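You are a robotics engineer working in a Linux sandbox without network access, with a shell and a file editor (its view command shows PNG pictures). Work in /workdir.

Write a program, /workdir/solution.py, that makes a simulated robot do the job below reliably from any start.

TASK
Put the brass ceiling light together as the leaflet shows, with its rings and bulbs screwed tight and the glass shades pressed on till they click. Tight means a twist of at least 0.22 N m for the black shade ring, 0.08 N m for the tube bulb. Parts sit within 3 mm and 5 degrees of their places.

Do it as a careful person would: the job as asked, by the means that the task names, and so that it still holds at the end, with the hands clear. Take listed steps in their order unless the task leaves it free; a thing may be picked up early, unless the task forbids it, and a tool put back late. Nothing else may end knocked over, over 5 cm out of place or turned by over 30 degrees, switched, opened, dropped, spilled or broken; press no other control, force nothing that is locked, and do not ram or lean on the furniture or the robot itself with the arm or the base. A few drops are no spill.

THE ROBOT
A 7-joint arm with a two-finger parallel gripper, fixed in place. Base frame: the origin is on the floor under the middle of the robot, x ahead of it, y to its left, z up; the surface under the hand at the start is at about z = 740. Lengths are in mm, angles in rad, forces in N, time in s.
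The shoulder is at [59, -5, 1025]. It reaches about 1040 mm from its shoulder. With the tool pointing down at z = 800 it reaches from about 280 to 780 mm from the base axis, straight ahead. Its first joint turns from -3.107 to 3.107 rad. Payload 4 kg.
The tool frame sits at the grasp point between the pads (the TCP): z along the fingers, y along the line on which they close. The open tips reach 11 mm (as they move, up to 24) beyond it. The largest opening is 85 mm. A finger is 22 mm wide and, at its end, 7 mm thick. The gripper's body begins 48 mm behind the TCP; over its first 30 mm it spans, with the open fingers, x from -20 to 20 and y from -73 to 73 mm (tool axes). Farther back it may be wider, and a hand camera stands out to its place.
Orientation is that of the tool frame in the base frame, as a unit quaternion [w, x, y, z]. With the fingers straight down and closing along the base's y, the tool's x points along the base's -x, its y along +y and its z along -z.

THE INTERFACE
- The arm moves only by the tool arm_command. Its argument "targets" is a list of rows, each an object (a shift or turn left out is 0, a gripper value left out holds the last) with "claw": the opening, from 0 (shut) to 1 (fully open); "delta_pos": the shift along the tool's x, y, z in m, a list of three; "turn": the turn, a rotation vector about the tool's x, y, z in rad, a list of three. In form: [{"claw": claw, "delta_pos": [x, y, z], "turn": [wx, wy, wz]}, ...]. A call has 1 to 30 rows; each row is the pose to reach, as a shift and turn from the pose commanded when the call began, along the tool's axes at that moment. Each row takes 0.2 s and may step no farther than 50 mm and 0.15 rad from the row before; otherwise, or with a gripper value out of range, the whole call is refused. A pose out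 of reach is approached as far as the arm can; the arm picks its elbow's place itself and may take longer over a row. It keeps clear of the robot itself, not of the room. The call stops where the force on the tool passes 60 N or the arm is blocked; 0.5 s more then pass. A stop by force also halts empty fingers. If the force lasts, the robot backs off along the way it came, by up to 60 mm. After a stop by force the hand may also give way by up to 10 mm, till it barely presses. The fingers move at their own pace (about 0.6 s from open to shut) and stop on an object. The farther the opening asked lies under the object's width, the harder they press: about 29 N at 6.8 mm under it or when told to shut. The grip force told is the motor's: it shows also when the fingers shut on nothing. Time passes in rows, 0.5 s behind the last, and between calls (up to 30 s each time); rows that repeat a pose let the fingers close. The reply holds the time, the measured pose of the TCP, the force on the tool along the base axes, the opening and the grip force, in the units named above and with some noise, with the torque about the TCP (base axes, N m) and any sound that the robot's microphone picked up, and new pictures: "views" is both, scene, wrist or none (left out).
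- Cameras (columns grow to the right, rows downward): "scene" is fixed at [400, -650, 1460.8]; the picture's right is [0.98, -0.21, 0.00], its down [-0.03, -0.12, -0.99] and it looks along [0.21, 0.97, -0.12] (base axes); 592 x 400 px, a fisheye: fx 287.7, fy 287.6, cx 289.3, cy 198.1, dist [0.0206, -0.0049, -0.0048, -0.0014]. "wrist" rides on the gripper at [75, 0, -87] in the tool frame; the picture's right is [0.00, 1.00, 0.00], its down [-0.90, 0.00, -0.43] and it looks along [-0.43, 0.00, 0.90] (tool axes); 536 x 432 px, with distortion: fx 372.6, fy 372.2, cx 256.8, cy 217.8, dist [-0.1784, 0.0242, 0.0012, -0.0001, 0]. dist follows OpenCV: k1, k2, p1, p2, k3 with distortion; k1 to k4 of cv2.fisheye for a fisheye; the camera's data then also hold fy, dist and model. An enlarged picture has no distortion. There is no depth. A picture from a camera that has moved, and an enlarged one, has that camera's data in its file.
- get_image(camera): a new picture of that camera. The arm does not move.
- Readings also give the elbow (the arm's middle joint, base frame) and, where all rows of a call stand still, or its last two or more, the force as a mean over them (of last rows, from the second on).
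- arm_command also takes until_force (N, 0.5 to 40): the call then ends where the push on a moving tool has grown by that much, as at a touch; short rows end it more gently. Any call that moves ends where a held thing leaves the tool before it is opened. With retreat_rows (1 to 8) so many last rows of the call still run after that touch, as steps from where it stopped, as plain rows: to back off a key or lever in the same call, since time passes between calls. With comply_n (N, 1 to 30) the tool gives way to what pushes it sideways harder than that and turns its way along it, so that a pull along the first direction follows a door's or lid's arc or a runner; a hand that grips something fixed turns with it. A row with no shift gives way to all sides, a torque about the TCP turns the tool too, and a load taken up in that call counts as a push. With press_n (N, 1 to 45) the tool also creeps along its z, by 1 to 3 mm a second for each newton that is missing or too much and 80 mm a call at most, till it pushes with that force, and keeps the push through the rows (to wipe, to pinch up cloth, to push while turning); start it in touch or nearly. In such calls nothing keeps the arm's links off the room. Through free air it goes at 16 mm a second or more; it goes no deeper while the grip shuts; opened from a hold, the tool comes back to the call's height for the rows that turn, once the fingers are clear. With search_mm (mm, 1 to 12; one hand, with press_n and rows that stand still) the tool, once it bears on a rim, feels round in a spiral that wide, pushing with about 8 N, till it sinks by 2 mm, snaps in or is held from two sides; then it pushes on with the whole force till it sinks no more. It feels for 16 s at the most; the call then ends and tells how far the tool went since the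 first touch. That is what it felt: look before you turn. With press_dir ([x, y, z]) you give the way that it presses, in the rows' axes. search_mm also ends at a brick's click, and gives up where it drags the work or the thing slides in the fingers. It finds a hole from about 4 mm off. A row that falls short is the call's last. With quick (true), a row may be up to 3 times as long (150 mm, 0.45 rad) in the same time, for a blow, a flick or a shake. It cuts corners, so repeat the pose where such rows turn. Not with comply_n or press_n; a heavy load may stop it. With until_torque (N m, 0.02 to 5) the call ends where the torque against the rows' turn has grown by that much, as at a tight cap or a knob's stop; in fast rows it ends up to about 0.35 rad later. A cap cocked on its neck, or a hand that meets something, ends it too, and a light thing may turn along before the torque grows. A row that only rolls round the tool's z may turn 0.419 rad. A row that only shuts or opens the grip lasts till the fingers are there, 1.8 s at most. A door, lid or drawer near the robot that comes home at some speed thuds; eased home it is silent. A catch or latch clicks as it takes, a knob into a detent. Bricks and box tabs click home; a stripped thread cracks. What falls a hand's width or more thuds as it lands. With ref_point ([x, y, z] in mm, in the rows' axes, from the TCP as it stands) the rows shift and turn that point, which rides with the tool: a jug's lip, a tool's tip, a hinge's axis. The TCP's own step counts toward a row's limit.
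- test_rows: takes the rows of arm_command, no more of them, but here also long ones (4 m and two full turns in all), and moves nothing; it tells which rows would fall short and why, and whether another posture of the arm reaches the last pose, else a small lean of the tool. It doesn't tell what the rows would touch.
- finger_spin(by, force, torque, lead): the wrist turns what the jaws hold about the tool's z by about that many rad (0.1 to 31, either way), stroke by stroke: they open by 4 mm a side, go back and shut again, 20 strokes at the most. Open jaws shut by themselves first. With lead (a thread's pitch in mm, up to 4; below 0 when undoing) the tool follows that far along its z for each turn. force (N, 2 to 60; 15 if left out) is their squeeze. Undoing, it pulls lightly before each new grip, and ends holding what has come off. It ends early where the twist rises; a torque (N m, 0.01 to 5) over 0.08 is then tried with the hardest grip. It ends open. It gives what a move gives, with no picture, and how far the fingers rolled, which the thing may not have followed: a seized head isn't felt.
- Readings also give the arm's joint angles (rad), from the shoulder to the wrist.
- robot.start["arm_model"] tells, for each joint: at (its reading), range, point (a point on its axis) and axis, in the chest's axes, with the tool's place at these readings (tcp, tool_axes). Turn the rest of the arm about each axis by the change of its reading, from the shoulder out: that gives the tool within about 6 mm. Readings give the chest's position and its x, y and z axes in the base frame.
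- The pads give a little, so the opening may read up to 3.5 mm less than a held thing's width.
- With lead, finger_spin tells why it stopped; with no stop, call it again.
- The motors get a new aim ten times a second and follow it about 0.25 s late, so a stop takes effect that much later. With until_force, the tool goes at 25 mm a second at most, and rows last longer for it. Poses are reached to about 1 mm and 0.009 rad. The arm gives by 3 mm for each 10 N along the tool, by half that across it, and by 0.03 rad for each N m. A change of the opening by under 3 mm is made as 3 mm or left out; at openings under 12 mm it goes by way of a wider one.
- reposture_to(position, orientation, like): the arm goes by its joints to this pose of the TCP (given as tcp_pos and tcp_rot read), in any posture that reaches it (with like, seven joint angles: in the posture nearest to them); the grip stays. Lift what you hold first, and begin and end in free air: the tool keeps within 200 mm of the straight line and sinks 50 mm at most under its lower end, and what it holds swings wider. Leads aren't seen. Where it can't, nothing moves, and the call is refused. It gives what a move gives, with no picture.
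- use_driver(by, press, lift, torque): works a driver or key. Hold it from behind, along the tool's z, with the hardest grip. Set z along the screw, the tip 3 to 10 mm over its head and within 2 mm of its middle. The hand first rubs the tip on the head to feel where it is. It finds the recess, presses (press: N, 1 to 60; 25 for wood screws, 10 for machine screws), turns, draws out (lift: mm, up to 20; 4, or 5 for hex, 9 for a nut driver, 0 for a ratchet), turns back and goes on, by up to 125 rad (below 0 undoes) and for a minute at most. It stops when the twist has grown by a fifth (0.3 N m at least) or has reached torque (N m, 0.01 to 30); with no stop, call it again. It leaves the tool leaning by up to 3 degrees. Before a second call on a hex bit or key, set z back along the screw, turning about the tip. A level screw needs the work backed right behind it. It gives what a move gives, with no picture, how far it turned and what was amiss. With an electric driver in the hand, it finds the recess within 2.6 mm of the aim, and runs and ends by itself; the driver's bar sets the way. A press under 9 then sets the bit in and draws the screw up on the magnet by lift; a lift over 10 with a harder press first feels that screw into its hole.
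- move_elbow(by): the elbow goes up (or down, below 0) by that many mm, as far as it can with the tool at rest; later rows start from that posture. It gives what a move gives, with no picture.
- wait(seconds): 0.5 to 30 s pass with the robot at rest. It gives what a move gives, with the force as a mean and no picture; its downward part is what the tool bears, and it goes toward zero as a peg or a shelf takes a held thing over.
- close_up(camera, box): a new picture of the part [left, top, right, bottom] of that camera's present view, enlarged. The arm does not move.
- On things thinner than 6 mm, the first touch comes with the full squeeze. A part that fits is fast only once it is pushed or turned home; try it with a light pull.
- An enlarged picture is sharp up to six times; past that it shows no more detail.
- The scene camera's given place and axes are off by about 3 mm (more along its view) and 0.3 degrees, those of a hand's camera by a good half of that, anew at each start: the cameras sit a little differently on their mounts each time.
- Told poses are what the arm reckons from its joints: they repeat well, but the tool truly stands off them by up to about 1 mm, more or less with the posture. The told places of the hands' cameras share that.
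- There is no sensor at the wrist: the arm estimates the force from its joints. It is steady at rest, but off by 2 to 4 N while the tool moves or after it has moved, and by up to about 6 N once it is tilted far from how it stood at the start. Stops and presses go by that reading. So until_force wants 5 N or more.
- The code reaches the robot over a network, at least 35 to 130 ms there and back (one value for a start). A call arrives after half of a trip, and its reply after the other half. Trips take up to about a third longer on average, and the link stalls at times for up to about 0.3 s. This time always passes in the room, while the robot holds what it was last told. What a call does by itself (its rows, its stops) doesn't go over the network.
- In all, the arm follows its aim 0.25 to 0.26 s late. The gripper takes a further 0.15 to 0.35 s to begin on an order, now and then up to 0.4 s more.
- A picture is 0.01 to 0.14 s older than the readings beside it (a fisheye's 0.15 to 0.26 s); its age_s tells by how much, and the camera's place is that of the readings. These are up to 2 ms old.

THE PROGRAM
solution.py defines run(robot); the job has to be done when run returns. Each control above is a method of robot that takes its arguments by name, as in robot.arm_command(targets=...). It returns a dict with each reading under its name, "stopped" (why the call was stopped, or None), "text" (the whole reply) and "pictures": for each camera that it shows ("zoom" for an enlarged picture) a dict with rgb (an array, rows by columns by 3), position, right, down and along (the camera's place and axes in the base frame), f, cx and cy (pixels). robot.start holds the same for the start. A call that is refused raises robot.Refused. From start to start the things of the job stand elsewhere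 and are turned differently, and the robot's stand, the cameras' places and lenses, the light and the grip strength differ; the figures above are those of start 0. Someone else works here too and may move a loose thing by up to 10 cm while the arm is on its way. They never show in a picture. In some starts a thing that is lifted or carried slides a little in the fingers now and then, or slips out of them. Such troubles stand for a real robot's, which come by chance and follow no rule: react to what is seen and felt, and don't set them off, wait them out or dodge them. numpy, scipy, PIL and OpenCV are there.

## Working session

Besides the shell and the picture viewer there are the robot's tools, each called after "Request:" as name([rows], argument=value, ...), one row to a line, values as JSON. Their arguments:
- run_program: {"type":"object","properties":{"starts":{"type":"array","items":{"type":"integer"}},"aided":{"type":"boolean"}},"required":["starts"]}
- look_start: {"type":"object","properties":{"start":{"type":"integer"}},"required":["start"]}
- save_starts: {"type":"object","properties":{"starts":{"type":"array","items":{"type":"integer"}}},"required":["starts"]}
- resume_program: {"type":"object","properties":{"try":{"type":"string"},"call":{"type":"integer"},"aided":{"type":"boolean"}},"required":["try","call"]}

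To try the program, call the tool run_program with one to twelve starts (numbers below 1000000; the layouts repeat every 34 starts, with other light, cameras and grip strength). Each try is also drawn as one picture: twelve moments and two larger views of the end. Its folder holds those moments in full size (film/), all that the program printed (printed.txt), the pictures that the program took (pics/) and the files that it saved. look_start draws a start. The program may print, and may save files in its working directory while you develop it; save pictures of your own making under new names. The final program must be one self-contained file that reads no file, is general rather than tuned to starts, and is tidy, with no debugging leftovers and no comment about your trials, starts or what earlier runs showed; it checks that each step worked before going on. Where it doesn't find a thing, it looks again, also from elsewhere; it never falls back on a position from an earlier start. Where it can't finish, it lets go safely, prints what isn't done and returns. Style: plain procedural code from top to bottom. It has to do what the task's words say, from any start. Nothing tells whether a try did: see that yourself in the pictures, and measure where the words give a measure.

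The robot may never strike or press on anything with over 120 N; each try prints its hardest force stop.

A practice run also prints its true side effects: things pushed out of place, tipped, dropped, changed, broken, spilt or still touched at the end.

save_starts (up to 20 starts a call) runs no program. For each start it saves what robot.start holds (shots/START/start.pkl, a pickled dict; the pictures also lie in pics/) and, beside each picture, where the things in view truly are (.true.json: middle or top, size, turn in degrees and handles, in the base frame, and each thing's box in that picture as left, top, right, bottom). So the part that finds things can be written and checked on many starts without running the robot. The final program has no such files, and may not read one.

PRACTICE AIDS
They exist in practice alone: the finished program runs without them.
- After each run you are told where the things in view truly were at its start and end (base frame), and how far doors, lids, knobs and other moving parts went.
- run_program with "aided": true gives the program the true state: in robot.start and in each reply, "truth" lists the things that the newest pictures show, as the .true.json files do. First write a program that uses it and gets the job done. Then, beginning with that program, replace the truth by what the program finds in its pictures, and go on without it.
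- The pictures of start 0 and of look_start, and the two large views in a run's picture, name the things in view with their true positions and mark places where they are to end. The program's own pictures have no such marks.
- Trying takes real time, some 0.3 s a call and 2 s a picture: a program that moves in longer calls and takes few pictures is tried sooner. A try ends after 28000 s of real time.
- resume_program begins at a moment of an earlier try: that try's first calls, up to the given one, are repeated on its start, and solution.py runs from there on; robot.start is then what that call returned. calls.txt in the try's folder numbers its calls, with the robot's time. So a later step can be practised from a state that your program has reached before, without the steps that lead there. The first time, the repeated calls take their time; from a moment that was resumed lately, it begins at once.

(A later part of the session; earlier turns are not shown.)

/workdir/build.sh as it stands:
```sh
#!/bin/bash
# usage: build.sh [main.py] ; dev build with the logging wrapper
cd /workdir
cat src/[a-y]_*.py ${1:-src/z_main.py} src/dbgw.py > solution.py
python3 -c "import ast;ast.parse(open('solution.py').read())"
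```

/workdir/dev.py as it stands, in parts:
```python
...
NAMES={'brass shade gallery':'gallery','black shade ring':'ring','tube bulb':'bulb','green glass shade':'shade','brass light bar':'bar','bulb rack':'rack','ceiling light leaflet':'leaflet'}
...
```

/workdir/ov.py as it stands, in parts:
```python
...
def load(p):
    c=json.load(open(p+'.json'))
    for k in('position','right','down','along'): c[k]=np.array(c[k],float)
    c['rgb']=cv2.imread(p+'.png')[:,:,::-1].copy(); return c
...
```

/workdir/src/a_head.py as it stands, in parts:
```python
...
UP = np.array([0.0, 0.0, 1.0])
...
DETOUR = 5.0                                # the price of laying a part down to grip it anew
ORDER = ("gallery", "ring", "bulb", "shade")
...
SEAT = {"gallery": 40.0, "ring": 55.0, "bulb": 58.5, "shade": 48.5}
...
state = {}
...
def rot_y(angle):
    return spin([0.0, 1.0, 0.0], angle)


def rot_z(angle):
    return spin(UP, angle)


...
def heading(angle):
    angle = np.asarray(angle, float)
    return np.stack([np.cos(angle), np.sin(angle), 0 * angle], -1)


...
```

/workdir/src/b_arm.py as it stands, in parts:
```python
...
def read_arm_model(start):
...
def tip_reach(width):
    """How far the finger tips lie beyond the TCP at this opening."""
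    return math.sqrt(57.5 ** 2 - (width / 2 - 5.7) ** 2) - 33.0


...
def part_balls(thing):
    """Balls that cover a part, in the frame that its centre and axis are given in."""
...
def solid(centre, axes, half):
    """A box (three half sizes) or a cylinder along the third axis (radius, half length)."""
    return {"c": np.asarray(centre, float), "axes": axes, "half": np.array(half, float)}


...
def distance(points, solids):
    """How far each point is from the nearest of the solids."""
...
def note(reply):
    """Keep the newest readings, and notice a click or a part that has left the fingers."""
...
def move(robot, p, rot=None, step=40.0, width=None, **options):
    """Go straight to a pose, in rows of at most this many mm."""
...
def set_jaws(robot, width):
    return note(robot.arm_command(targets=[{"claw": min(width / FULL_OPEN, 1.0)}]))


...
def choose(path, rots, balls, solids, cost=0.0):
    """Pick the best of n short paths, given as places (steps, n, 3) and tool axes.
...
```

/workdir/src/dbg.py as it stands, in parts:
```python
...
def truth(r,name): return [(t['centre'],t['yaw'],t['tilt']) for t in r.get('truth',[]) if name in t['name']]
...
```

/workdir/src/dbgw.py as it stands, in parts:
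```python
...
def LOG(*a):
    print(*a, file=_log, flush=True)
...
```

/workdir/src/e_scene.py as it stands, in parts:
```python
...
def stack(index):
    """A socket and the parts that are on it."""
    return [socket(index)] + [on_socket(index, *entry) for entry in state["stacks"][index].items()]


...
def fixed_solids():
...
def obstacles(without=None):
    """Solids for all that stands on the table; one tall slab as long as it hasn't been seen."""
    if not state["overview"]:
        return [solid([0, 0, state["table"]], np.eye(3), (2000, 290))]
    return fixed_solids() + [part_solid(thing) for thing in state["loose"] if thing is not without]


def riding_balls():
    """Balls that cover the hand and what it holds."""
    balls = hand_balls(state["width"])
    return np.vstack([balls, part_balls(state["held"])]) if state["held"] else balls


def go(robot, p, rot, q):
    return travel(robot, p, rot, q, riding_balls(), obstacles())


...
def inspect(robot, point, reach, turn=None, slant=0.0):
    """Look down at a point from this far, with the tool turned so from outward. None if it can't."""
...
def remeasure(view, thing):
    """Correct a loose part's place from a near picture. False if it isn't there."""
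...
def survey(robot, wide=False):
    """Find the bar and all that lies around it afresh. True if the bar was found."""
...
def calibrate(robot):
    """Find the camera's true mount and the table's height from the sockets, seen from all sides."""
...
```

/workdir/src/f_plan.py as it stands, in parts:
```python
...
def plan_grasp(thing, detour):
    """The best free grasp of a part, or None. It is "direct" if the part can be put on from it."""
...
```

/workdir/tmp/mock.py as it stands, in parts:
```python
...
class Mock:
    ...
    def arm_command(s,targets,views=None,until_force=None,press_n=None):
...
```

```bash
cd /workdir; cut -c1-250 runs/024_start31/log.txt; ls runs/024_start31/pics
```

```text
   1 <module>/move t=1 p=[432.9, 305.2, 1111.1] F=[1.9, -1.8, -2.0] w=85.3   
   2 go/travel t=9 p=[240.7, 371.1, 1109.5] F=[0.0, 1.3, -2.3] w=85.3   
   3 inspect/look t=10 p=[240.9, 371.2, 1109.4] F=[0.0, 1.3, -2.3] w=85.3 {'views': 'wrist'}  ['mean force: [0.0, 1.3, -2.32]']
   4 <module> t=11 p=[202.2, 393.3, 1109.3] F=[-0.3, -0.6, -1.0] w=85.3   
1.1 [ 1.18  0.13 -0.05  1.53  0.01  1.31 -0.01] [  84.71   46.62 1442.25  183.16  343.9  1414.33]
   5 <module> t=12 p=[162.3, 411.3, 1109.9] F=[2.6, 0.5, -0.6] w=85.3   
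1.2000000000000002 [ 1.3   0.14 -0.03  1.52  0.01  1.31 -0.01] [  80.25   54.24 1441.57  148.59  359.95 1414.86]
   6 <module> REFUSED reposture_to it found no way there; nothing moved
   7 _run_code/<module> test_rows 'every row is in reach'
every row is in reach
   8 <module>/move t=15 p=[120.1, 425.4, 1109.3] F=[0.0, 0.8, 1.0] w=85.3 {'until_force': 10}  
1.3000000000000003 [ 1.36  0.15 -0.08  1.5   0.02  1.31 -0.01] [  78.47   60.59 1440.78  112.2   372.05 1414.28]
   9 <module> REFUSED reposture_to it found no way there; nothing moved
  10 _run_code/<module> test_rows 'every row is in reach'
every row is in reach
  11 <module>/move t=17 p=[77.8, 435.8, 1109.7] F=[2.3, -1.2, -0.5] w=85.3 {'until_force': 10}  
1.4000000000000004 [ 1.28  0.18 -0.3   1.48  0.06  1.32 -0.06] [  86.24   69.67 1438.94   76.02  382.92 1414.09]
  12 <module> REFUSED reposture_to it found no way there; nothing moved
  13 _run_code/<module> test_rows 'every row is in reach'
every row is in reach
  14 <module>/move t=20 p=[33.8, 440.6, 1110.1] F=[1.3, 0.3, -0.1] w=85.3 {'until_force': 10}  
1.5000000000000004 [ 1.23  0.21 -0.5   1.46  0.11  1.32 -0.1 ] [  93.8    76.93 1437.12   38.26  385.58 1414.86]
  15 <module> t=22 p=[-10.5, 442.2, 1109.4] F=[0.1, -0.3, -1.2] w=85.3   
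1.6000000000000005 [ 1.08  0.3  -0.89  1.43  0.28  1.36 -0.24] [ 123.07  102.75 1427.99   -2.81  390.51 1413.91]
  16 <module> t=23 p=[-55.3, 438.8, 1109.0] F=[2.2, 0.2, 0.8] w=85.3   
1.7000000000000006 [ 1.21  0.31 -0.87  1.41  0.28  1.36 -0.24] [ 111.52  114.42 1426.49  -41.96  388.51 1413.83]
  17 <module> t=24 p=[-98.8, 431.2, 1109.8] F=[0.3, -0.4, -1.7] w=85.3   
1.8000000000000007 [ 1.33  0.31 -0.83  1.4   0.27  1.36 -0.23] [  96.83  120.11 1426.44  -79.33  380.26 1414.67]
  18 <module> REFUSED reposture_to it found no way there; nothing moved
  19 _run_code/<module> test_rows 'every row is in reach'
every row is in reach
  20 <module>/move t=27 p=[-140.9, 419.4, 1109.2] F=[0.0, -0.4, 1.3] w=85.3 {'until_force': 10}  
1.9000000000000008 [ 1.39  0.36 -0.92  1.38  0.33  1.38 -0.28] [  92.91  139.   1420.66 -118.09  371.98 1414.07]
  21 _run_code/<module> get_image 'taken'
  22 _run_code/<module> get_image 'taken'
  23 travel t=30 p=[150.1, 419.4, 1097.8] F=[-0.8, 0.3, 2.5] w=85.3   
  24 travel t=32 p=[365.9, 248.3, 1109.5] F=[1.9, 0.7, 1.4] w=85.3   
  25 inspect/look t=32 p=[365.7, 248.8, 1109.4] F=[1.8, 0.8, 1.4] w=85.3 {'views': 'wrist'}  ['mean force: [1.81, 0.77, 1.46]']
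  26 travel t=34 p=[404.5, 281.7, 1256.3] F=[1.6, 1.2, -0.6] w=85.3   
  27  t=38 p=[342.3, 337.4, 1137.5] F=[-0.3, -0.3, 0.6] w=85.3   
  28  t=43 p=[382.7, 340.1, 1208.0] F=[-0.7, -0.6, 0.6] w=85.3   
  29 go/travel t=44 p=[330.1, 329.7, 1150.0] F=[-1.0, -0.3, 2.4] w=85.3   
  30 _run_code/<module> get_image 'taken'
cpu 0.211884446
000_scene.json
000_scene.png
000_wrist.json
000_wrist.png
004_wrist.json
004_wrist.png
025_scene.json
025_scene.png
026_wrist.json
026_wrist.png
029_wrist.json
029_wrist.png
037_wrist.json
037_wrist.png
```

```bash
cd /workdir; python3 -c "
import cv2,numpy as np
a=cv2.imread('runs/024_start31/pics/037_wrist.png'); b=cv2.imread('runs/024_start31/pics/025_scene.png'); c=cv2.imread('runs/024_start31/pics/026_wrist.png')
b=cv2.copyMakeBorder(b,0,32,0,0,0)
cv2.imwrite('tmp/a.png',np.hstack([a,b,c]))"; cat runs/024_start31/pics/037_wrist.json
```

```text
{"position": [384.9, 253.6, 1215.0], "right": [0.8082, 0.5889, 0.0019], "down": [0.1977, -0.2683, -0.9428], "along": [-0.5547, 0.7624, -0.3333], "f": 372.6, "cx": 256.8, "cy": 217.8, "fy": 372.2, "dist": [-0.1784, 0.0242, 0.0012, -0.0001, 0], "model": "radial", "age_s": 0.031}
```

View /workdir/tmp/a.png

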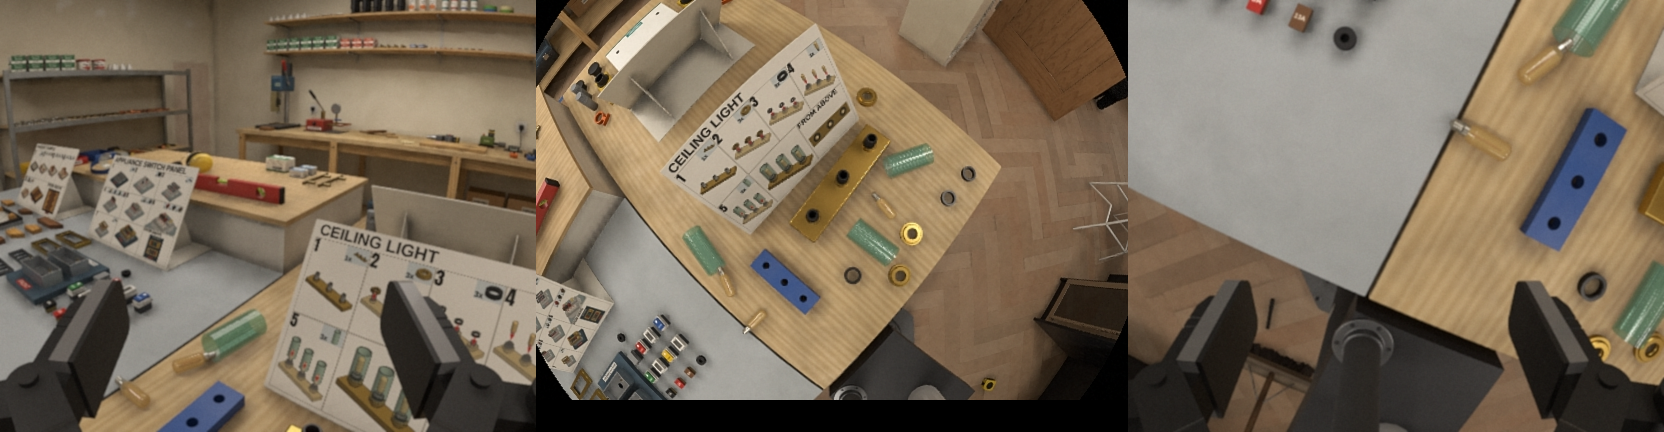

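```bash
cd /workdir
cat tmp/t6.py; python3 - <<'E'
import json
for s in (7,9,41,43):
    T=[]
    for c in ('scene','wrist'):
        x=json.load(open(f'shots/{s}/pics/000_{c}.true.json')); T+=x if isinstance(x,list) else x['things']
    print(s,sorted({(t['name'],tuple(t['centre'])) for t in T if 'bulb' in t['name']}))
E
```

```text
exec(open('dev.py').read())
_m=measure
def measure(v,t,r):
    t,st=_m(v,t,r); t['st']=st; t['det']=v['n']; return t,st
for s in (4,15,19,30,31,33):
    R=records(f'019_start{s}'); state.clear(); state.update(R[-1]['state']); state['wood']=None; state['furniture']={}
    v=rview(R[3],True); assert spot_bar(v,state['bar']['c'])
    V=[rview(r,True) for r in R[1:7]]; T=truths(V)
    t0=time.time(); find_furniture(V); t1=time.time(); F=sum(map(spot_parts,V),[]); t2=time.time()
    L=merge_parts(F)
    print(s,state['wood'],list(state['furniture']),len(F),len(L),round(t1-t0,1),round(t2-t1,1))
    for k in ORDER:
        o=''
        for t in L:
            if t['kind']!=k: continue
            b=min((x for x in T if x['kind']==k),key=lambda x:np.linalg.norm(x['c']-t['c'])); e=np.linalg.norm(b['c']-t['c'])
            o+=f" {t['score']:.2f}/{t['st']:.2f}/{e:.1f}"+(f"/{(math.degrees(bearing(t['a']))-b['yaw']+90)%180-90:.0f}" if lying(t) else '')
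        print('   ',k,o)
    pickle.dump({**state,'loose':L,'overview':V},open(f'tmp/state{s}.pkl','wb'))
7 [('tube bulb', (362.0, 376.0, 752.0)), ('tube bulb', (423.0, 153.0, 752.0)), ('tube bulb', (582.0, 340.0, 752.0))]
9 [('tube bulb', (415.0, -61.0, 752.0)), ('tube bulb', (579.0, 211.0, 752.0)), ('tube bulb', (718.0, 198.0, 752.0))]
41 [('bulb rack', (350.0, 442.0, 753.0)), ('tube bulb', (362.0, 376.0, 752.0)), ('tube bulb', (423.0, 153.0, 752.0)), ('tube bulb', (582.0, 340.0, 752.0))]
43 [('bulb rack', (560.0, 165.0, 753.0)), ('tube bulb', (415.0, -61.0, 752.0)), ('tube bulb', (579.0, 211.0, 752.0)), ('tube bulb', (718.0, 198.0, 752.0))]
```

```bash
cd /workdir; cat tmp/mock.py; cat tmp/h5.py
```

```text
import pickle,sys,runpy,os,math,time,numpy as np,cv2
from scipy.spatial.transform import Rotation
os.chdir('/workdir'); sys.path.insert(0,'tmp')
from lay import things as truth
NAMES={'brass shade gallery':'gallery','black shade ring':'ring','tube bulb':'bulb','green glass shade':'shade','brass light bar':'bar','bulb rack':'rack','ceiling light leaflet':'leaflet'}
class Refused(Exception): pass
class Mock:
    Refused=Refused
    def __init__(s,n,G,faults=0):
        s.G=G; s.rng=np.random.default_rng(n); s.faults=faults
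        s.start=pickle.load(open(f'/workdir/shots/{n}/start.pkl','rb')); s.pic0=s.start['pictures']['wrist']
        w,x,y,z=s.start['tcp_rot']; s.R=Rotation.from_quat([x,y,z,w]).as_matrix(); s.p=np.array(s.start['tcp_pos']); s.q=np.array(s.start['joint angles']); s.w=85.; s.t=0
        s.cam=s.R.T@(s.pic0['position']-s.p); s.ax=s.R.T@np.stack([s.pic0[k] for k in('right','down','along')],1)
        s.parts=[]; s.held=None; s.rack=s.leaf=None; H=G['heading']; UP=G['UP']
        os.chdir('/workdir')
        for t in truth(n):
            k=NAMES.get(t['name']); c=np.array(t['centre'],float); y=math.radians(t['yaw'])
            if k=='bar': s.bar=(np.r_[c[:2],740],y)
            elif k=='rack': s.rack=(np.r_[c[:2],740],y+math.pi/2)
            elif k=='leaflet': s.leaf=(np.r_[c[:2],740],y+math.pi/2)
            elif k: 
                ly=t['tilt']>45; c[2]=740+(G['RADIUS'][k] if ly else G['LENGTH'][k]/2)
                s.parts.append({'kind':k,'c':c,'a':H(y+(math.pi/2 if k=='shade' else 0)) if ly else UP})
        if s.leaf is None: a=round(G['bearing'](s.bar[0])/.785)*.785*(n%34 in(4,7,28,31)); s.leaf=(s.bar[0]+330*H(a),a)
        s.sock=[s.bar[0]+k*115*H(s.bar[1])+78*UP for k in(-1,0,1)]
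    def render(s):
        G=s.G; H=G['heading']; UP=G['UP']; v={k:s.pic0[k] for k in('f','fy','cx','cy','dist')}; v['position']=s.p+s.R@s.cam; v['axes']=s.R@s.ax
        im=np.zeros((432,536,3),np.uint8); im[:]=(165,138,100); items=[]
        def poly(P,col,al=1):
            P=np.array(P); P=np.concatenate([np.linspace(a,b,8) for a,b in zip(P,np.roll(P,1,0))]) if len(P)<9 else P
            if ((P-v['position'])@v['axes'][:,2]).min()<10: return
            h=cv2.convexHull((G['project'](v,P)*16).astype(np.int32))
            if al==1: cv2.fillConvexPoly(im,h,col,cv2.LINE_AA,4)
            else: o=im.copy(); cv2.fillConvexPoly(o,h,col,cv2.LINE_AA,4); im[:]=o*al+im*(1-al)
        def circ(c,a,r): return c+r*H(np.arange(0,6.28,.2))@G['turn_onto'](UP,a).T
        def cyl(c,a,lo,hi,r,col,top=None,al=1):
            poly(np.r_[circ(c+lo*a,a,r),circ(c+hi*a,a,r)],col,al)
            if top: poly(circ(c+(hi if (v['position']-c)@a>0 else lo)*a,a,r),top,al)
        def box(c,y,l,w,h,col):
            P=[c+i*l*H(y)+j*w*H(y+1.5708) for i,j in((1,1),(1,-1),(-1,-1),(-1,1))]
            poly(np.concatenate([np.linspace(a,b,9) for a,b in zip(P,np.roll(P,1,0))]+[np.array(P)+h*UP]),tuple(int(x*.8) for x in col)); poly(np.array(P)+h*UP,col)
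        c,y=s.leaf; f=c-96*H(y)
        for k in range(6):
          for j in range(7): poly([f+(k+a)*(144*H(y)+265*UP)/6+(j+b-3.5)*60*H(y+1.5708) for a,b in((0,0),(1.02,0),(1.02,1.02),(0,1.02))],(150,143,128))
        box(*s.bar,165,40,26,(170,130,40))
        if s.rack:
            box(*s.rack,90,28,27,(50,70,130))
            for k in(-1,0,1): poly(circ(s.rack[0]+60*k*H(s.rack[1])+27*UP,UP,9.25),(10,10,10))
        L=[{'kind':'socket','c':c,'a':UP} for c in s.sock]+s.parts
        for t in sorted(L,key=lambda t:{'gallery':0,'socket':1,'ring':2,'bulb':3,'shade':4}[t['kind']]+10*(t is s.held)):
            c,a,k=t['c'],t['a'],t['kind']
            if k=='socket': cyl(c,a,-23 if any(p.get('on') is not None and np.allclose(s.sock[p['on']],c) for p in s.parts) else -37,-2.5,14,(40,38,36)); poly(circ(c,a,12),(65,62,58)); poly(circ(c,a,9.25),(10,10,10))
            if k=='gallery': cyl(c,a,-7.5,.5,29,(130,95,25),(180,138,42)); cyl(c,a,.5,6,24,(120,90,25),(150,112,30)); poly(circ(c+7.5*a,a,22.5),(185,142,45)); poly(circ(c+7.5*a,a,14.5),(90,72,52))
            if k=='ring':
                cyl(c,a,-6.5,6.5,21,(35,33,30),(55,52,48)); poly(circ(c+6.5*a,a,16),(110,92,66) if 'on' not in t else (25,24,22))
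                if 'on' in t and c[2]<806: poly(circ(s.sock[t['on']],a,12),(65,62,58)); poly(circ(s.sock[t['on']],a,9.25),(10,10,10))
            if k=='bulb':
                if 'on' not in t: cyl(c,a,-41,-30,6.8,(120,115,110)); cyl(c,a,-30,-23,8.2,(120,115,110))
                poly(np.concatenate([circ(c+z*a,a,r) for z,r in((-23,8),(-14,12.5),(31,12.5),(36,11),(40,7.5),(42.5,2))]),(152,120,75))
            if k=='shade': cyl(c,a,-60,60,29,(70,120,85),(90,140,100),.75)
        im=np.clip(im+s.rng.normal(0,1.5,im.shape),0,255).astype(np.uint8)
        return {**s.pic0,'rgb':im,'position':v['position'],'right':v['axes'][:,0],'down':v['axes'][:,1],'along':v['axes'][:,2]}
    def reply(s,stopped=None,text='',views=None):
        x,y,z,w=Rotation.from_matrix(s.R).as_quat(); s.t+=2
        return {'t':s.t,'tcp_pos':np.round(s.p,1).tolist(),'tcp_rot':[w,x,y,z],'joint angles':s.q.tolist(),'grip_width':round(s.w,1),'contact_force':0,'stopped':stopped,'text':text,'pictures':{'wrist':s.render()} if views else {}}
    def carry(s):
        if s.held: s.held['c']=s.p+s.R@s.hc; s.held['a']=s.R@s.ha
    def floor(s):
        G=s.G; t=s.held; k=t['kind']
        if abs(t['a'][2])<.9: return 740+G['RADIUS'][k],None
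        for i,c in enumerate(s.sock):
            d=np.linalg.norm((t['c']-t['a']*G['LENGTH'][k]/2-c)[:2])
            if d<20: return (740+G['REST'][k]+G['LENGTH'][k]/2,i) if d<2.2 else (740+(78 if k!='shade' else 55)+G['LENGTH'][k]/2,None)
        return 740+G['LENGTH'][k]/2,None
    def drop(s):
        G=s.G;t=s.held; s.held=None; s.w=3.; k=t['kind']; ly=k in('bulb','shade')
        for _ in range(99):
            c=np.r_[t['c'][:2]+s.rng.normal(0,50,2),740+(G['RADIUS'][k] if ly else G['LENGTH'][k]/2)]
            if G['distance'](c,G['obstacles']())>60: break
        t['c']=c; t['a']=G['heading'](s.rng.uniform(0,6.3)) if ly else G['UP']; print('  * dropped',k,c.round())
    def reposture_to(s,position,orientation,like):
        w,x,y,z=orientation; s.R=Rotation.from_quat([x,y,z,w]).as_matrix(); s.p=np.array(position); s.q=np.array(like); s.carry()
        if s.held and s.rng.random()<.04*s.faults: s.drop(); return s.reply('the held thing left the tool')
        if s.held and s.rng.random()<.06*s.faults: s.hc=s.hc+s.rng.normal(0,3,3)*(1,0,1); s.carry(); print('  * slid',s.held['kind'])
        return s.reply()
    def arm_command(s,targets,views=None,until_force=None,press_n=None):
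        G=s.G; p0,R0=s.p,s.R; assert 1<=len(targets)<=30; text=''; stop=None
        for row in targets:
            s.p=p0+R0@np.array(row.get('delta_pos',[0,0,0]))*1000; s.R=R0@Rotation.from_rotvec(row.get('turn',[0,0,0])).as_matrix(); s.carry()
            if 'claw' in row: s.claw(row['claw']*85)
            if s.held and until_force and s.held['c'][2]<s.floor()[0]:
                s.p=s.p+(s.floor()[0]-s.held['c'][2])*G['UP']; s.carry(); stop='push'; break
        if press_n and press_n>20 and s.held and s.held['kind']=='shade': s.held['fast']=True; s.p=s.p-1.5*G['UP']*(s.held['c'][2]>849.5); s.carry(); text='heard: snap'
        s.q=G['exact_posture'](s.p,s.R,s.q)
        if np.linalg.norm(G['forward'](s.q)[0]-s.p)>2.5: print('  ! unreachable',s.p.round(),np.linalg.norm(G['forward'](s.q)[0]-s.p).round(1))
        return s.reply(stop,text,views)
    def between(s):
        G=s.G; return min(s.parts,key=lambda t:G['distance'](s.p+s.R[:,2]*(G['tip_reach'](2*G['RADIUS'][t['kind']])-3),[G['part_solid'](t)])-.1*G['RADIUS'][t['kind']])
    def claw(s,w):
        G=s.G
        if s.held and w>s.w:
            if s.held['kind']=='shade': s.held['a']=s.held['a']*np.sign(s.held['a'][2]+1e-9)
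            z,i=s.floor(); t=s.held; s.held=None
            if not t.get('fast'): t['c'][2]=z
            if i is not None: t['on']=i; t['c'][:2]=s.sock[i][:2]; t['a']=G['UP']
        if w<1:
            t=s.between()
            if G['distance'](s.p+s.R[:,2]*(G['tip_reach'](2*G['RADIUS'][t['kind']])-3),[G['part_solid'](t)])<2:
                s.held=t; s.hc=s.R.T@(t['c']-s.p)*(1,0,1); s.ha=s.R.T@t['a']; w=G['GRIP_WIDTH'][t['kind']]; s.carry()
        s.w=w
    def finger_spin(s,**k):
        G=s.G; t=s.between(); t['fast']=True; t['c'][2]=740+G['SEAT'][t['kind']]+G['LENGTH'][t['kind']]/2; s.p=s.p-7*G['UP']; return s.reply('the twist at the wrist rose to the torque asked for')
if __name__=='__main__':
  faults=int(sys.argv[1])
  for n in map(int,sys.argv[2:]):
    os.makedirs(f'/workdir/tmp/m{n}',exist_ok=True); os.chdir(f'/workdir/tmp/m{n}')
    if os.path.exists('shots.pkl'): os.remove('shots.pkl')
    G={}; exec(compile(open('/workdir/solution.py').read(),'solution.py','exec'),G)
    m=Mock(n,G,faults); os.chdir(f'/workdir/tmp/m{n}'); t0=time.time(); G['run'](m)
    print(n,'on',sum('on' in t for t in m.parts),'fast',sum('fast' in t for t in m.parts),'calls',m.t//2,'surveys',open('log.txt').read().count('find_bar/inspect/look')//2,round(time.time()-t0),'s',flush=True)
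exec(open('dev.py').read())
def tru(r):
    h=r['state']['held']; 
    if not h: return None
    T=[t for t in r['truth'] if NAMES.get(t['name'])==h['kind']]
    if not T: return None
    t=min(T,key=lambda t:np.linalg.norm(np.array(t['centre'])-r['tcp_pos']))
    w,x,y,z=r['tcp_rot']; R=Rotation.from_quat([x,y,z,w]).as_matrix()
    bt=math.degrees(math.acos(np.clip((R@h['a'])[2],-1,1))); tt=t['tilt']
    return R.T@(np.array(t['centre'])-r['tcp_pos']),min(abs(tt-bt),abs(180-tt-bt))
for s in map(int,sys.argv[2:]):
    R=records(f'{sys.argv[1]}_start{s}'); ref=None; out=[]; bias=[]
    for r in R:
        x=tru(r)
        if x is None: ref=None; continue
        if ref is None or (r['who'].endswith('pick/look') and abs(r['tcp_pos'][2]-refz)<1e9 and r['n']-refn>3): ref=x; refn=r['n']; refz=r['tcp_pos'][2]; bias.append(x[0]-r['state']['held']['c']); continue
        if 'put_on/look' in r['who']: continue
        d=x[0]-ref[0]
        if np.linalg.norm(d)>1.9 or x[1]>2.5: out.append(f"   n={r['n']} {r['who'][-20:]} {r['state']['held']['kind']} d={d} dtilt={x[1]:.0f}")
    print(s,'table',round(R[-1]['state']['table'],1),'cam',R[-1]['state']['camera'][:3],'bias',np.mean(bias,0),'sd',np.std(bias,0),len(bias)); print('\n'.join(out)) if out else 0
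```

```bash
cd /workdir; cat tmp/lay.py; cat > tmp/p5.py <<'E'
exec(open('dev.py').read())
from lay import things as truth
import collections
for n in range(34):
    T=truth(n); C=collections.Counter(NAMES.get(t['name']) for t in T)
    print(n,{k:C[k] for k in ('bar','rack','leaflet','gallery','ring','bulb','shade') if C[k]!=(1 if k in('bar','rack','leaflet') else 3)})
E
python3 tmp/p5.py
```

```text
import pickle, json, numpy as np, cv2
def things(s):
    T={}
    for c in ('scene','wrist'):
        for t in json.load(open(f'shots/{s}/pics/000_{c}.true.json'))['things']:
            T[(t['name'],tuple(t['centre']))]=t
    return list(T.values())
if __name__=='__main__':
    ims=[]
    for s in list(range(36)):
        d=pickle.load(open(f'shots/{s}/start.pkl','rb'))
        im=np.full((250,330,3),255,np.uint8)
        def P(x,y): return (int(165-y/4.6),int(235-x/4.6))
        for r in (280,780): cv2.circle(im,P(0,0),int(r/4.6),(200,200,200),1)
        line=f'{s} '
        for t in things(s):
            c=np.array(t['centre'][:2]);a=np.radians(t['yaw']);u=np.array([np.cos(a),np.sin(a)]);v=np.array([-u[1],u[0]])
            sz=t['size'];col={'brass light bar':(0,140,200),'bulb rack':(200,50,0),'brass shade gallery':(0,200,255),'black shade ring':(0,0,0),'tube bulb':(0,0,255),'green glass shade':(0,160,0)}.get(t['name'],(128,128,128))
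            L,W=(sz[2],sz[0]) if t['tilt']>45 else sz[:2]
            if t['name'] in('brass shade gallery','black shade ring'): cv2.circle(im,P(*c),int(L/9.2),col,-1)
            else: cv2.polylines(im,[np.array([P(*(c+i*u*L/2+j*v*W/2)) for i,j in((1,1),(1,-1),(-1,-1),(-1,1))])],True,col,1)
            if t['name'] in('brass light bar','bulb rack','ceiling light leaflet'): line+=f" {t['name'][-5:]}{[int(x) for x in t['centre']]} {t['yaw']:.0f}"
            elif t['name'] not in ('brass shade gallery','black shade ring','tube bulb','green glass shade'): line+=' OTHER '+t['name']
            elif (t['tilt'],t['centre'][2]) not in ((0,747),(0,746),(90,752),(90,753),(90,769)): line+=f" ODD {t['name']} {t['tilt']} {t['centre'][2]}"
        cv2.circle(im,P(*d['tcp_pos'][:2]),3,(255,0,255),-1)
        cv2.putText(im,str(s),(5,20),0,0.6,(0,0,0),1); ims.append(im)
        rs=[np.hypot(*t['centre'][:2]) for t in things(s) if 'leaflet' not in t['name']]
        print(line,len(rs),'r',int(min(rs)),int(max(rs)),np.round(d['tcp_rot'],2))
    cv2.imwrite('tmp/lay.png',np.vstack([np.hstack(ims[i:i+6]) for i in range(0,36,6)]))
0 {'leaflet': 0}
1 {'leaflet': 0}
2 {}
3 {'rack': 0, 'leaflet': 0}
4 {}
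5 {'rack': 0, 'leaflet': 0}
6 {'rack': 0, 'leaflet': 0}
7 {'rack': 0, 'leaflet': 0}
8 {'rack': 0, 'leaflet': 0}
9 {'rack': 0, 'leaflet': 0}
10 {}
11 {'rack': 0, 'leaflet': 0}
12 {'rack': 0}
13 {'leaflet': 0}
14 {'leaflet': 0}
15 {'rack': 0, 'leaflet': 0}
16 {'leaflet': 0}
17 {'rack': 0}
18 {}
19 {'leaflet': 0}
20 {'rack': 0, 'leaflet': 0}
21 {'leaflet': 0}
22 {'rack': 0, 'leaflet': 0}
23 {'rack': 0, 'leaflet': 0}
24 {'leaflet': 0}
25 {}
26 {'leaflet': 0}
27 {'leaflet': 0}
28 {'leaflet': 0}
29 {'leaflet': 0}
30 {'leaflet': 0}
31 {'rack': 0, 'leaflet': 0}
32 {'leaflet': 0}
33 {}
```

```bash
cd /workdir; python3 - <<'E'
import re
s=open('tmp/lay.py').read()
s=s.replace("""def things(s):
    T={}
    for c in ('scene','wrist'):
        for t in json.load(open(f'shots/{s}/pics/000_{c}.true.json'))['things']:
            T[(t['name'],tuple(t['centre']))]=t
""","""import os
def things(s0):
    T={}
    for s in range(s0%34,200,34):
      if os.path.exists(f'/workdir/shots/{s}'):
        for c in ('scene','wrist'):
          for t in json.load(open(f'/workdir/shots/{s}/pics/000_{c}.true.json'))['things']:
            T[(t['name'],tuple(t['centre']))]=t
""")
open('tmp/lay.py','w').write(s)
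E
python3 tmp/p5.py | grep -v '{}'
```

```text
0 {'leaflet': 0}
1 {'leaflet': 0}
3 {'leaflet': 0}
4 {'shade': 5}
5 {'leaflet': 0}
6 {'leaflet': 0}
7 {'leaflet': 0}
8 {'leaflet': 0}
9 {'leaflet': 0}
13 {'leaflet': 0}
14 {'leaflet': 0}
15 {'leaflet': 0}
20 {'rack': 0, 'leaflet': 0}
21 {'leaflet': 0}
22 {'leaflet': 0}
23 {'rack': 0, 'leaflet': 0}
24 {'leaflet': 0}
26 {'leaflet': 0}
27 {'leaflet': 0}
28 {'leaflet': 0}
30 {'leaflet': 0}
31 {'bar': 2, 'gallery': 4, 'ring': 4, 'shade': 4}
32 {'leaflet': 0}
```

Request:
save_starts(starts=[88,122,156,190,91,125,159,193])

```text
shots/88: start.pkl, pics/000_scene.true.json, pics/000_wrist.true.json
shots/122: start.pkl, pics/000_scene.true.json, pics/000_wrist.true.json
shots/156: start.pkl, pics/000_scene.true.json, pics/000_wrist.true.json
shots/190: start.pkl, pics/000_scene.true.json, pics/000_wrist.true.json
shots/91: start.pkl, pics/000_scene.true.json, pics/000_wrist.true.json
shots/125: start.pkl, pics/000_scene.true.json, pics/000_wrist.true.json
shots/159: start.pkl, pics/000_scene.true.json, pics/000_wrist.true.json
shots/193: start.pkl, pics/000_scene.true.json, pics/000_wrist.true.json
```

```bash
cd /workdir; python3 - <<'E'
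s=open('tmp/lay.py').read()
s=s.replace("""            T[(t['name'],tuple(t['centre']))]=t
""","""            if not any(k[0]==t['name'] and np.linalg.norm(np.subtract(k[1],t['centre']))<8 for k in T): T[(t['name'],tuple(t['centre']))]=t
""")
open('tmp/lay.py','w').write(s)
E
python3 tmp/p5.py | grep -v -E "\{\}|\{'leaflet': 0\}"
cat > tmp/p6.py <<'E'
exec(open('dev.py').read())
from mock import Mock
G=globals()
def setup(n):
    m=Mock(n,G); state.clear(); state.update(table=740.0, camera=np.zeros(6), wood=None, bar={'c':m.bar[0],'yaw':m.bar[1]}, furniture={}, overview=[1],
                 loose=m.parts, stacks=[{}, {}, {}], held=None, stale=False, clicked=False)
    note({**m.start,'text':''}); read_arm_model(m.start)
    if m.rack: state['furniture']['rack']=solid(m.rack[0],rot_z(m.rack[1]),(90,28,27))
    c,y=m.leaf; axes=rot_z(y)@rot_y(.5); state['furniture']['leaflet']=solid(c-96*heading(y)+axes@(57,0,130),axes,(60,218,178))
    return m
if __name__=='__main__':
  for n in range(34):
    m=setup(n); out=''
    for kind in ORDER:
        for t in [t for t in state['loose'] if t['kind']==kind]:
            B=part_balls(t); gap={k:float((distance(B[:,:3],[s])-B[:,3]).min()) for k,s in [('bar',fixed_solids()[0])]+list(state['furniture'].items())}
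            state['loose'],keep=[x for x in state['loose'] if x['kind']!=kind or x is t],state['loose']
            p=plan_grasp(t,DETOUR); state['loose']=keep
            if not p or p['price']>4.5: out+=f"\n    {kind} {t['c'][:2]} "+(f"price {p['price']:.1f} open {p['opening']} direct {p['direct']}" if p else 'NONE')+str({k:round(g) for k,g in gap.items() if g<25})
        state['loose']=[t for t in state['loose'] if t['kind']!=kind]
        for s in state['stacks']: s[kind]=SEAT[kind]
    print(n,out)
E
python3 tmp/p6.py
```

```text
0 
    bulb [502. 113.] price 7.7 open 37.0 direct True{'rack': 15}
1 
    bulb [728. 359.] NONE{'rack': 4}
2 
3 
    bulb [740. 246.] price 5.0 open 45.0 direct True{'bar': 23}
4 
5 
    bulb [822. 306.] price 7.5 open 45.0 direct True{}
6 
7 
    bulb [362. 376.] NONE{'bar': 2, 'rack': 4}
8 
9 
10 
    bulb [558. 259.] price 6.2 open 37.0 direct True{'rack': 23}
11 
12 
13 
    bulb [551. 366.] NONE{'rack': 6}
14 
    bulb [787. 345.] price 7.7 open 45.0 direct False{}
15 
    bulb [674. 316.] NONE{'rack': 10}
16 
17 
18 
19 
    bulb [401. 527.] price 10.5 open 37.0 direct True{}
20 
21 
    bulb [557. 293.] price 13.4 open 37.0 direct True{}
22 
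23 
    bulb [738. 361.] price 5.5 open 45.0 direct True{}
24 
    bulb [580. 216.] NONE{'bar': 20, 'rack': 0}
25 
26 
27 
    bulb [714. 191.] NONE{'rack': 3}
28 
29 
30 
31 
    gallery [598. 671.] price 7.4 open 78.0 direct True{}
    bulb [-21. 623.] price 5.9 open 45.0 direct True{}
32 
33 
    ring [643. 661.] price 5.7 open 62.0 direct True{}
    bulb [468. 408.] price 11.8 open 30.0 direct True{'bar': 3}
    bulb [638. 510.] price 8.1 open 37.0 direct True{'rack': 10}
```

```bash
cd /workdir; cat > tmp/main_e3.py <<'E'

def tr(robot, name):
    r = note(robot.arm_command(targets=[{}], views="wrist"))
    for t in r.get('truth', []):
        if name in t['name']: LOG('   truth', t['name'], t['centre'], t['yaw'], t['tilt'])

def goto(robot, p, rot):
    best = choose([p[None]], rot[None], riding_balls(), obstacles())
    LOG('goto', p, bool(best))
    return best and go(robot, p, rot, best[1])

def run(robot):
    state.clear()
    state.update(table=740.0, camera=np.zeros(6), wood=None, bar=None, furniture={}, overview=[],
                 loose=[], stacks=[{}, {}, {}], held=None, stale=False, clicked=False)
    note(robot.start)
    read_arm_model(robot.start)
    move(robot, state["p"] + max(state["table"] + 360 - state["p"][2], 0) * UP)
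    survey(robot); calibrate(robot)
    _pk.dump({**state, 'overview': [1]}, open('state.pkl', 'wb'))
    LOG(state['table'], state['furniture'], state['bar'])
    rack = state['furniture']['rack']; bar = state['bar']
    for c, n, half, top in ((bar['c'] + 58 * heading(bar['yaw']), heading(bar['yaw'] + math.pi / 2), 40, 26), (rack['c'], -rack['axes'][:, 1] * np.sign(rack['axes'][1, 1]), 28, 27)):
        if half == 40 and n[0] > 0: n = -n
        rot = np.stack([np.cross(n, -UP), n, -UP], 1)
        w = 30
        set_jaws(robot, w)
        start = c + n * (half + w / 2 + 7 + 12) + (top + tip_reach(w)) * UP
        if not goto(robot, start + 70 * UP, rot):
            rot = rot @ rot_z(math.pi); goto(robot, start + 70 * UP, rot)
        tr(robot, 'rack' if half == 28 else 'bar')
        for d in (3, 8, 13, 18, 23):
            move(robot, start - d * UP, rot, step=5, until_force=8)
            move(robot, start - d * UP - 18 * n, rot, step=1, until_force=5)
            LOG('depth', d, 'thickness', (state['p'] - c) @ n - half - state['width'] / 2, state['force'])
            move(robot, start - d * UP, rot)
        move(robot, start + 70 * UP, rot)
        tr(robot, 'rack' if half == 28 else 'bar')
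    # roll the bulb that is next to the rack
    b = min([t for t in state['loose'] if t['kind'] == 'bulb' and t['c'][2] < 760], key=lambda t: distance(t['c'], [rack]))
    v = inspect(robot, b['c'], 200); remeasure(v, b); LOG(b['c'], b['a'])
    n = np.cross(b['a'], UP); n *= np.sign(distance(b['c'] + n, [rack]) - distance(b['c'], [rack]))
    rot = np.stack([np.cross(n, -UP), n, -UP], 1)
    set_jaws(robot, 0)
    p = b['c'] + 8 * b['a'] - 3.5 * n + (12.5 + tip_reach(0)) * UP
    if not goto(robot, p + 50 * UP, rot):
        rot = rot @ rot_z(math.pi); goto(robot, p + 50 * UP, rot)
    tr(robot, 'bulb')
    move(robot, p - 5 * UP, rot, step=2, until_force=5)
    LOG('touch', state['p'] - p, state['force'])
    move(robot, state['p'] + 18 * n, rot, step=2)
    LOG('rolled', state['p'] - p, state['force'])
    move(robot, state['p'] + 50 * UP, rot, step=4)
    tr(robot, 'bulb'); robot.wait(seconds=3); tr(robot, 'bulb')
E
./build.sh tmp/main_e3.py
```

```text
(no output)
```

Request:
run_program(starts=[9,24,1], aided=true)

```text
start 9: the program ran to its end; ended at 196 s after 87 calls; force stops 0; side effects: none; picture: runs/026_start9/film.png
truly, at the start (base frame, mm): brass light bar middle [638.0, -90.0, 779.0], turned -95.0 degrees; brass shade gallery middle [732.0, -368.0, 747.0], turned 27.0 degrees; brass shade gallery middle [433.0, -263.0, 747.0], turned 66.0 degrees; brass shade gallery middle [528.0, 277.0, 747.0], turned 93.0 degrees; black shade ring middle [354.0, -119.0, 746.0], turned 171.0 degrees; tube bulb middle [579.0, 211.0, 752.0], turned 78.0 degrees; green glass shade middle [366.0, 188.0, 769.0], turned -120.0 degrees; black shade ring middle [513.0, -134.0, 746.0], turned 42.0 degrees; tube bulb middle [415.0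, -61.0, 752.0], turned 78.0 degrees; green glass shade middle [426.0, -400.0, 769.0], turned 152.0 degrees; black shade ring middle [480.0, -58.0, 746.0], turned 112.0 degrees; tube bulb middle [718.0, 198.0, 752.0], turned 102.0 degrees; green glass shade middle [559.0, -336.0, 769.0], turned -109.0 degrees
truly, at the end (base frame, mm): brass light bar middle [638.0, -90.0, 779.0], turned -95.0 degrees; brass shade gallery middle [732.0, -368.0, 747.0], turned 27.0 degrees; brass shade gallery middle [433.0, -263.0, 747.0], turned 66.0 degrees; brass shade gallery middle [528.0, 277.0, 747.0], turned 93.0 degrees; black shade ring middle [354.0, -119.0, 746.0], turned 171.0 degrees; tube bulb middle [578.0, 220.0, 752.0], turned 90.0 degrees; green glass shade middle [366.0, 188.0, 769.0], turned -120.0 degrees; black shade ring middle [513.0, -134.0, 746.0], turned 42.0 degrees; tube bulb middle [415.0, -61.0, 752.0], turned 78.0 degrees; green glass shade middle [426.0, -400.0, 769.0], turned 152.0 degrees; black shade ring middle [480.0, -58.0, 746.0], turned 112.0 degrees; tube bulb middle [718.0, 198.0, 752.0], turned 102.0 degrees; green glass shade middle [559.0, -336.0, 769.0], turned -109.0 degrees; bulb rack middle [560.0, 180.0, 753.0], turned -90.0 degrees; cable grommet middle [585.0, 497.0, 747.0], turned -90.0 degrees; white fuse module middle [659.0, 497.0, 757.0], turned -90.0 degrees

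start 24: the program ran to its end; ended at 200 s after 89 calls; force stops 0; side effects: none; picture: runs/026_start24/film.png
truly, at the start (base frame, mm): brass light bar middle [571.0, 9.0, 779.0], turned -92.0 degrees; brass shade gallery middle [414.0, -81.0, 747.0], turned -14.0 degrees; brass shade gallery middle [388.0, -219.0, 747.0], turned -165.0 degrees; brass shade gallery middle [393.0, 68.0, 747.0], turned -140.0 degrees; black shade ring middle [687.0, -25.0, 746.0], turned -95.0 degrees; tube bulb middle [580.0, 216.0, 752.0], turned -165.0 degrees; green glass shade middle [609.0, 385.0, 769.0], turned -66.0 degrees; black shade ring middle [740.0, 44.0, 746.0], turned 36.0 degrees; tube bulb middle [430.0, 294.0, 752.0], turned -128.0 degrees; green glass shade middle [719.0, -121.0, 769.0], turned -9.0 degrees; black shade ring middle [494.0, -307.0, 746.0], turned 161.0 degrees; tube bulb middle [725.0, 115.0, 752.0], turned -48.0 degrees; green glass shade middle [681.0, -256.0, 769.0], turned 66.0 degrees; bulb rack middle [610.0, 265.0, 753.0], turned -90.0 degrees
truly, at the end (base frame, mm): brass light bar middle [571.0, 9.0, 779.0], turned -92.0 degrees; brass shade gallery middle [414.0, -81.0, 747.0], turned -14.0 degrees; brass shade gallery middle [388.0, -219.0, 747.0], turned -165.0 degrees; brass shade gallery middle [393.0, 68.0, 747.0], turned -140.0 degrees; black shade ring middle [687.0, -25.0, 746.0], turned -95.0 degrees; tube bulb middle [579.0, 209.0, 753.0], turned -83.0 degrees; green glass shade middle [609.0, 385.0, 769.0], turned -66.0 degrees; black shade ring middle [740.0, 44.0, 746.0], turned 36.0 degrees; tube bulb middle [430.0, 294.0, 752.0], turned -128.0 degrees; green glass shade middle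 [719.0, -121.0, 769.0], turned -9.0 degrees; black shade ring middle [494.0, -307.0, 746.0], turned 161.0 degrees; tube bulb middle [725.0, 115.0, 752.0], turned -48.0 degrees; green glass shade middle [681.0, -256.0, 769.0], turned 66.0 degrees; bulb rack middle [610.0, 272.0, 753.0], turned -90.0 degrees; ceiling light leaflet middle [903.0, 71.0, 873.0], turned -84.0 degrees

start 1: the program ran to its end; ended at 190 s after 86 calls; force stops 0; side effects: none; picture: runs/026_start1/film.png
truly, at the start (base frame, mm): brass light bar middle [563.0, 150.0, 779.0], turned -90.0 degrees; brass shade gallery middle [429.0, -85.0, 747.0], turned -136.0 degrees; brass shade gallery middle [436.0, 36.0, 747.0], turned 45.0 degrees; brass shade gallery middle [427.0, 413.0, 747.0], turned -107.0 degrees; black shade ring middle [420.0, 163.0, 746.0], turned -134.0 degrees; tube bulb middle [700.0, 164.0, 752.0], turned 113.0 degrees; green glass shade middle [602.0, 476.0, 769.0], turned -39.0 degrees; black shade ring middle [709.0, 42.0, 746.0], turned -59.0 degrees; tube bulb middle [463.0, 288.0, 752.0], turned -60.0 degrees; green glass shade middle [580.0, -178.0, 769.0], turned -14.0 degrees; black shade ring middle [686.0, -38.0, 746.0], turned -106.0 degrees; tube bulb middle [728.0, 359.0, 752.0], turned -116.0 degrees; green glass shade middle [775.0, -175.0, 769.0], turned -79.0 degrees; bulb rack middle [610.0, 365.0, 753.0], turned -90.0 degrees
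truly, at the end (base frame, mm): brass light bar middle [563.0, 150.0, 779.0], turned -90.0 degrees; brass shade gallery middle [429.0, -85.0, 747.0], turned -136.0 degrees; brass shade gallery middle [436.0, 36.0, 747.0], turned 45.0 degrees; brass shade gallery middle [427.0, 413.0, 747.0], turned -107.0 degrees; black shade ring middle [420.0, 163.0, 746.0], turned -134.0 degrees; tube bulb middle [700.0, 164.0, 752.0], turned 113.0 degrees; green glass shade middle [602.0, 476.0, 769.0], turned -39.0 degrees; black shade ring middle [709.0, 42.0, 746.0], turned -59.0 degrees; tube bulb middle [463.0, 288.0, 752.0], turned -60.0 degrees; green glass shade middle [580.0, -178.0, 769.0], turned -14.0 degrees; black shade ring middle [686.0, -38.0, 746.0], turned -106.0 degrees; tube bulb middle [728.0, 359.0, 752.0], turned -116.0 degrees; green glass shade middle [775.0, -175.0, 769.0], turned -79.0 degrees; bulb rack middle [610.0, 372.0, 753.0], turned -90.0 degrees; ceiling light leaflet middle [905.0, 132.0, 873.0], turned -86.0 degrees; white fuse module middle [709.0, 697.0, 757.0], turned -90.0 degrees
```

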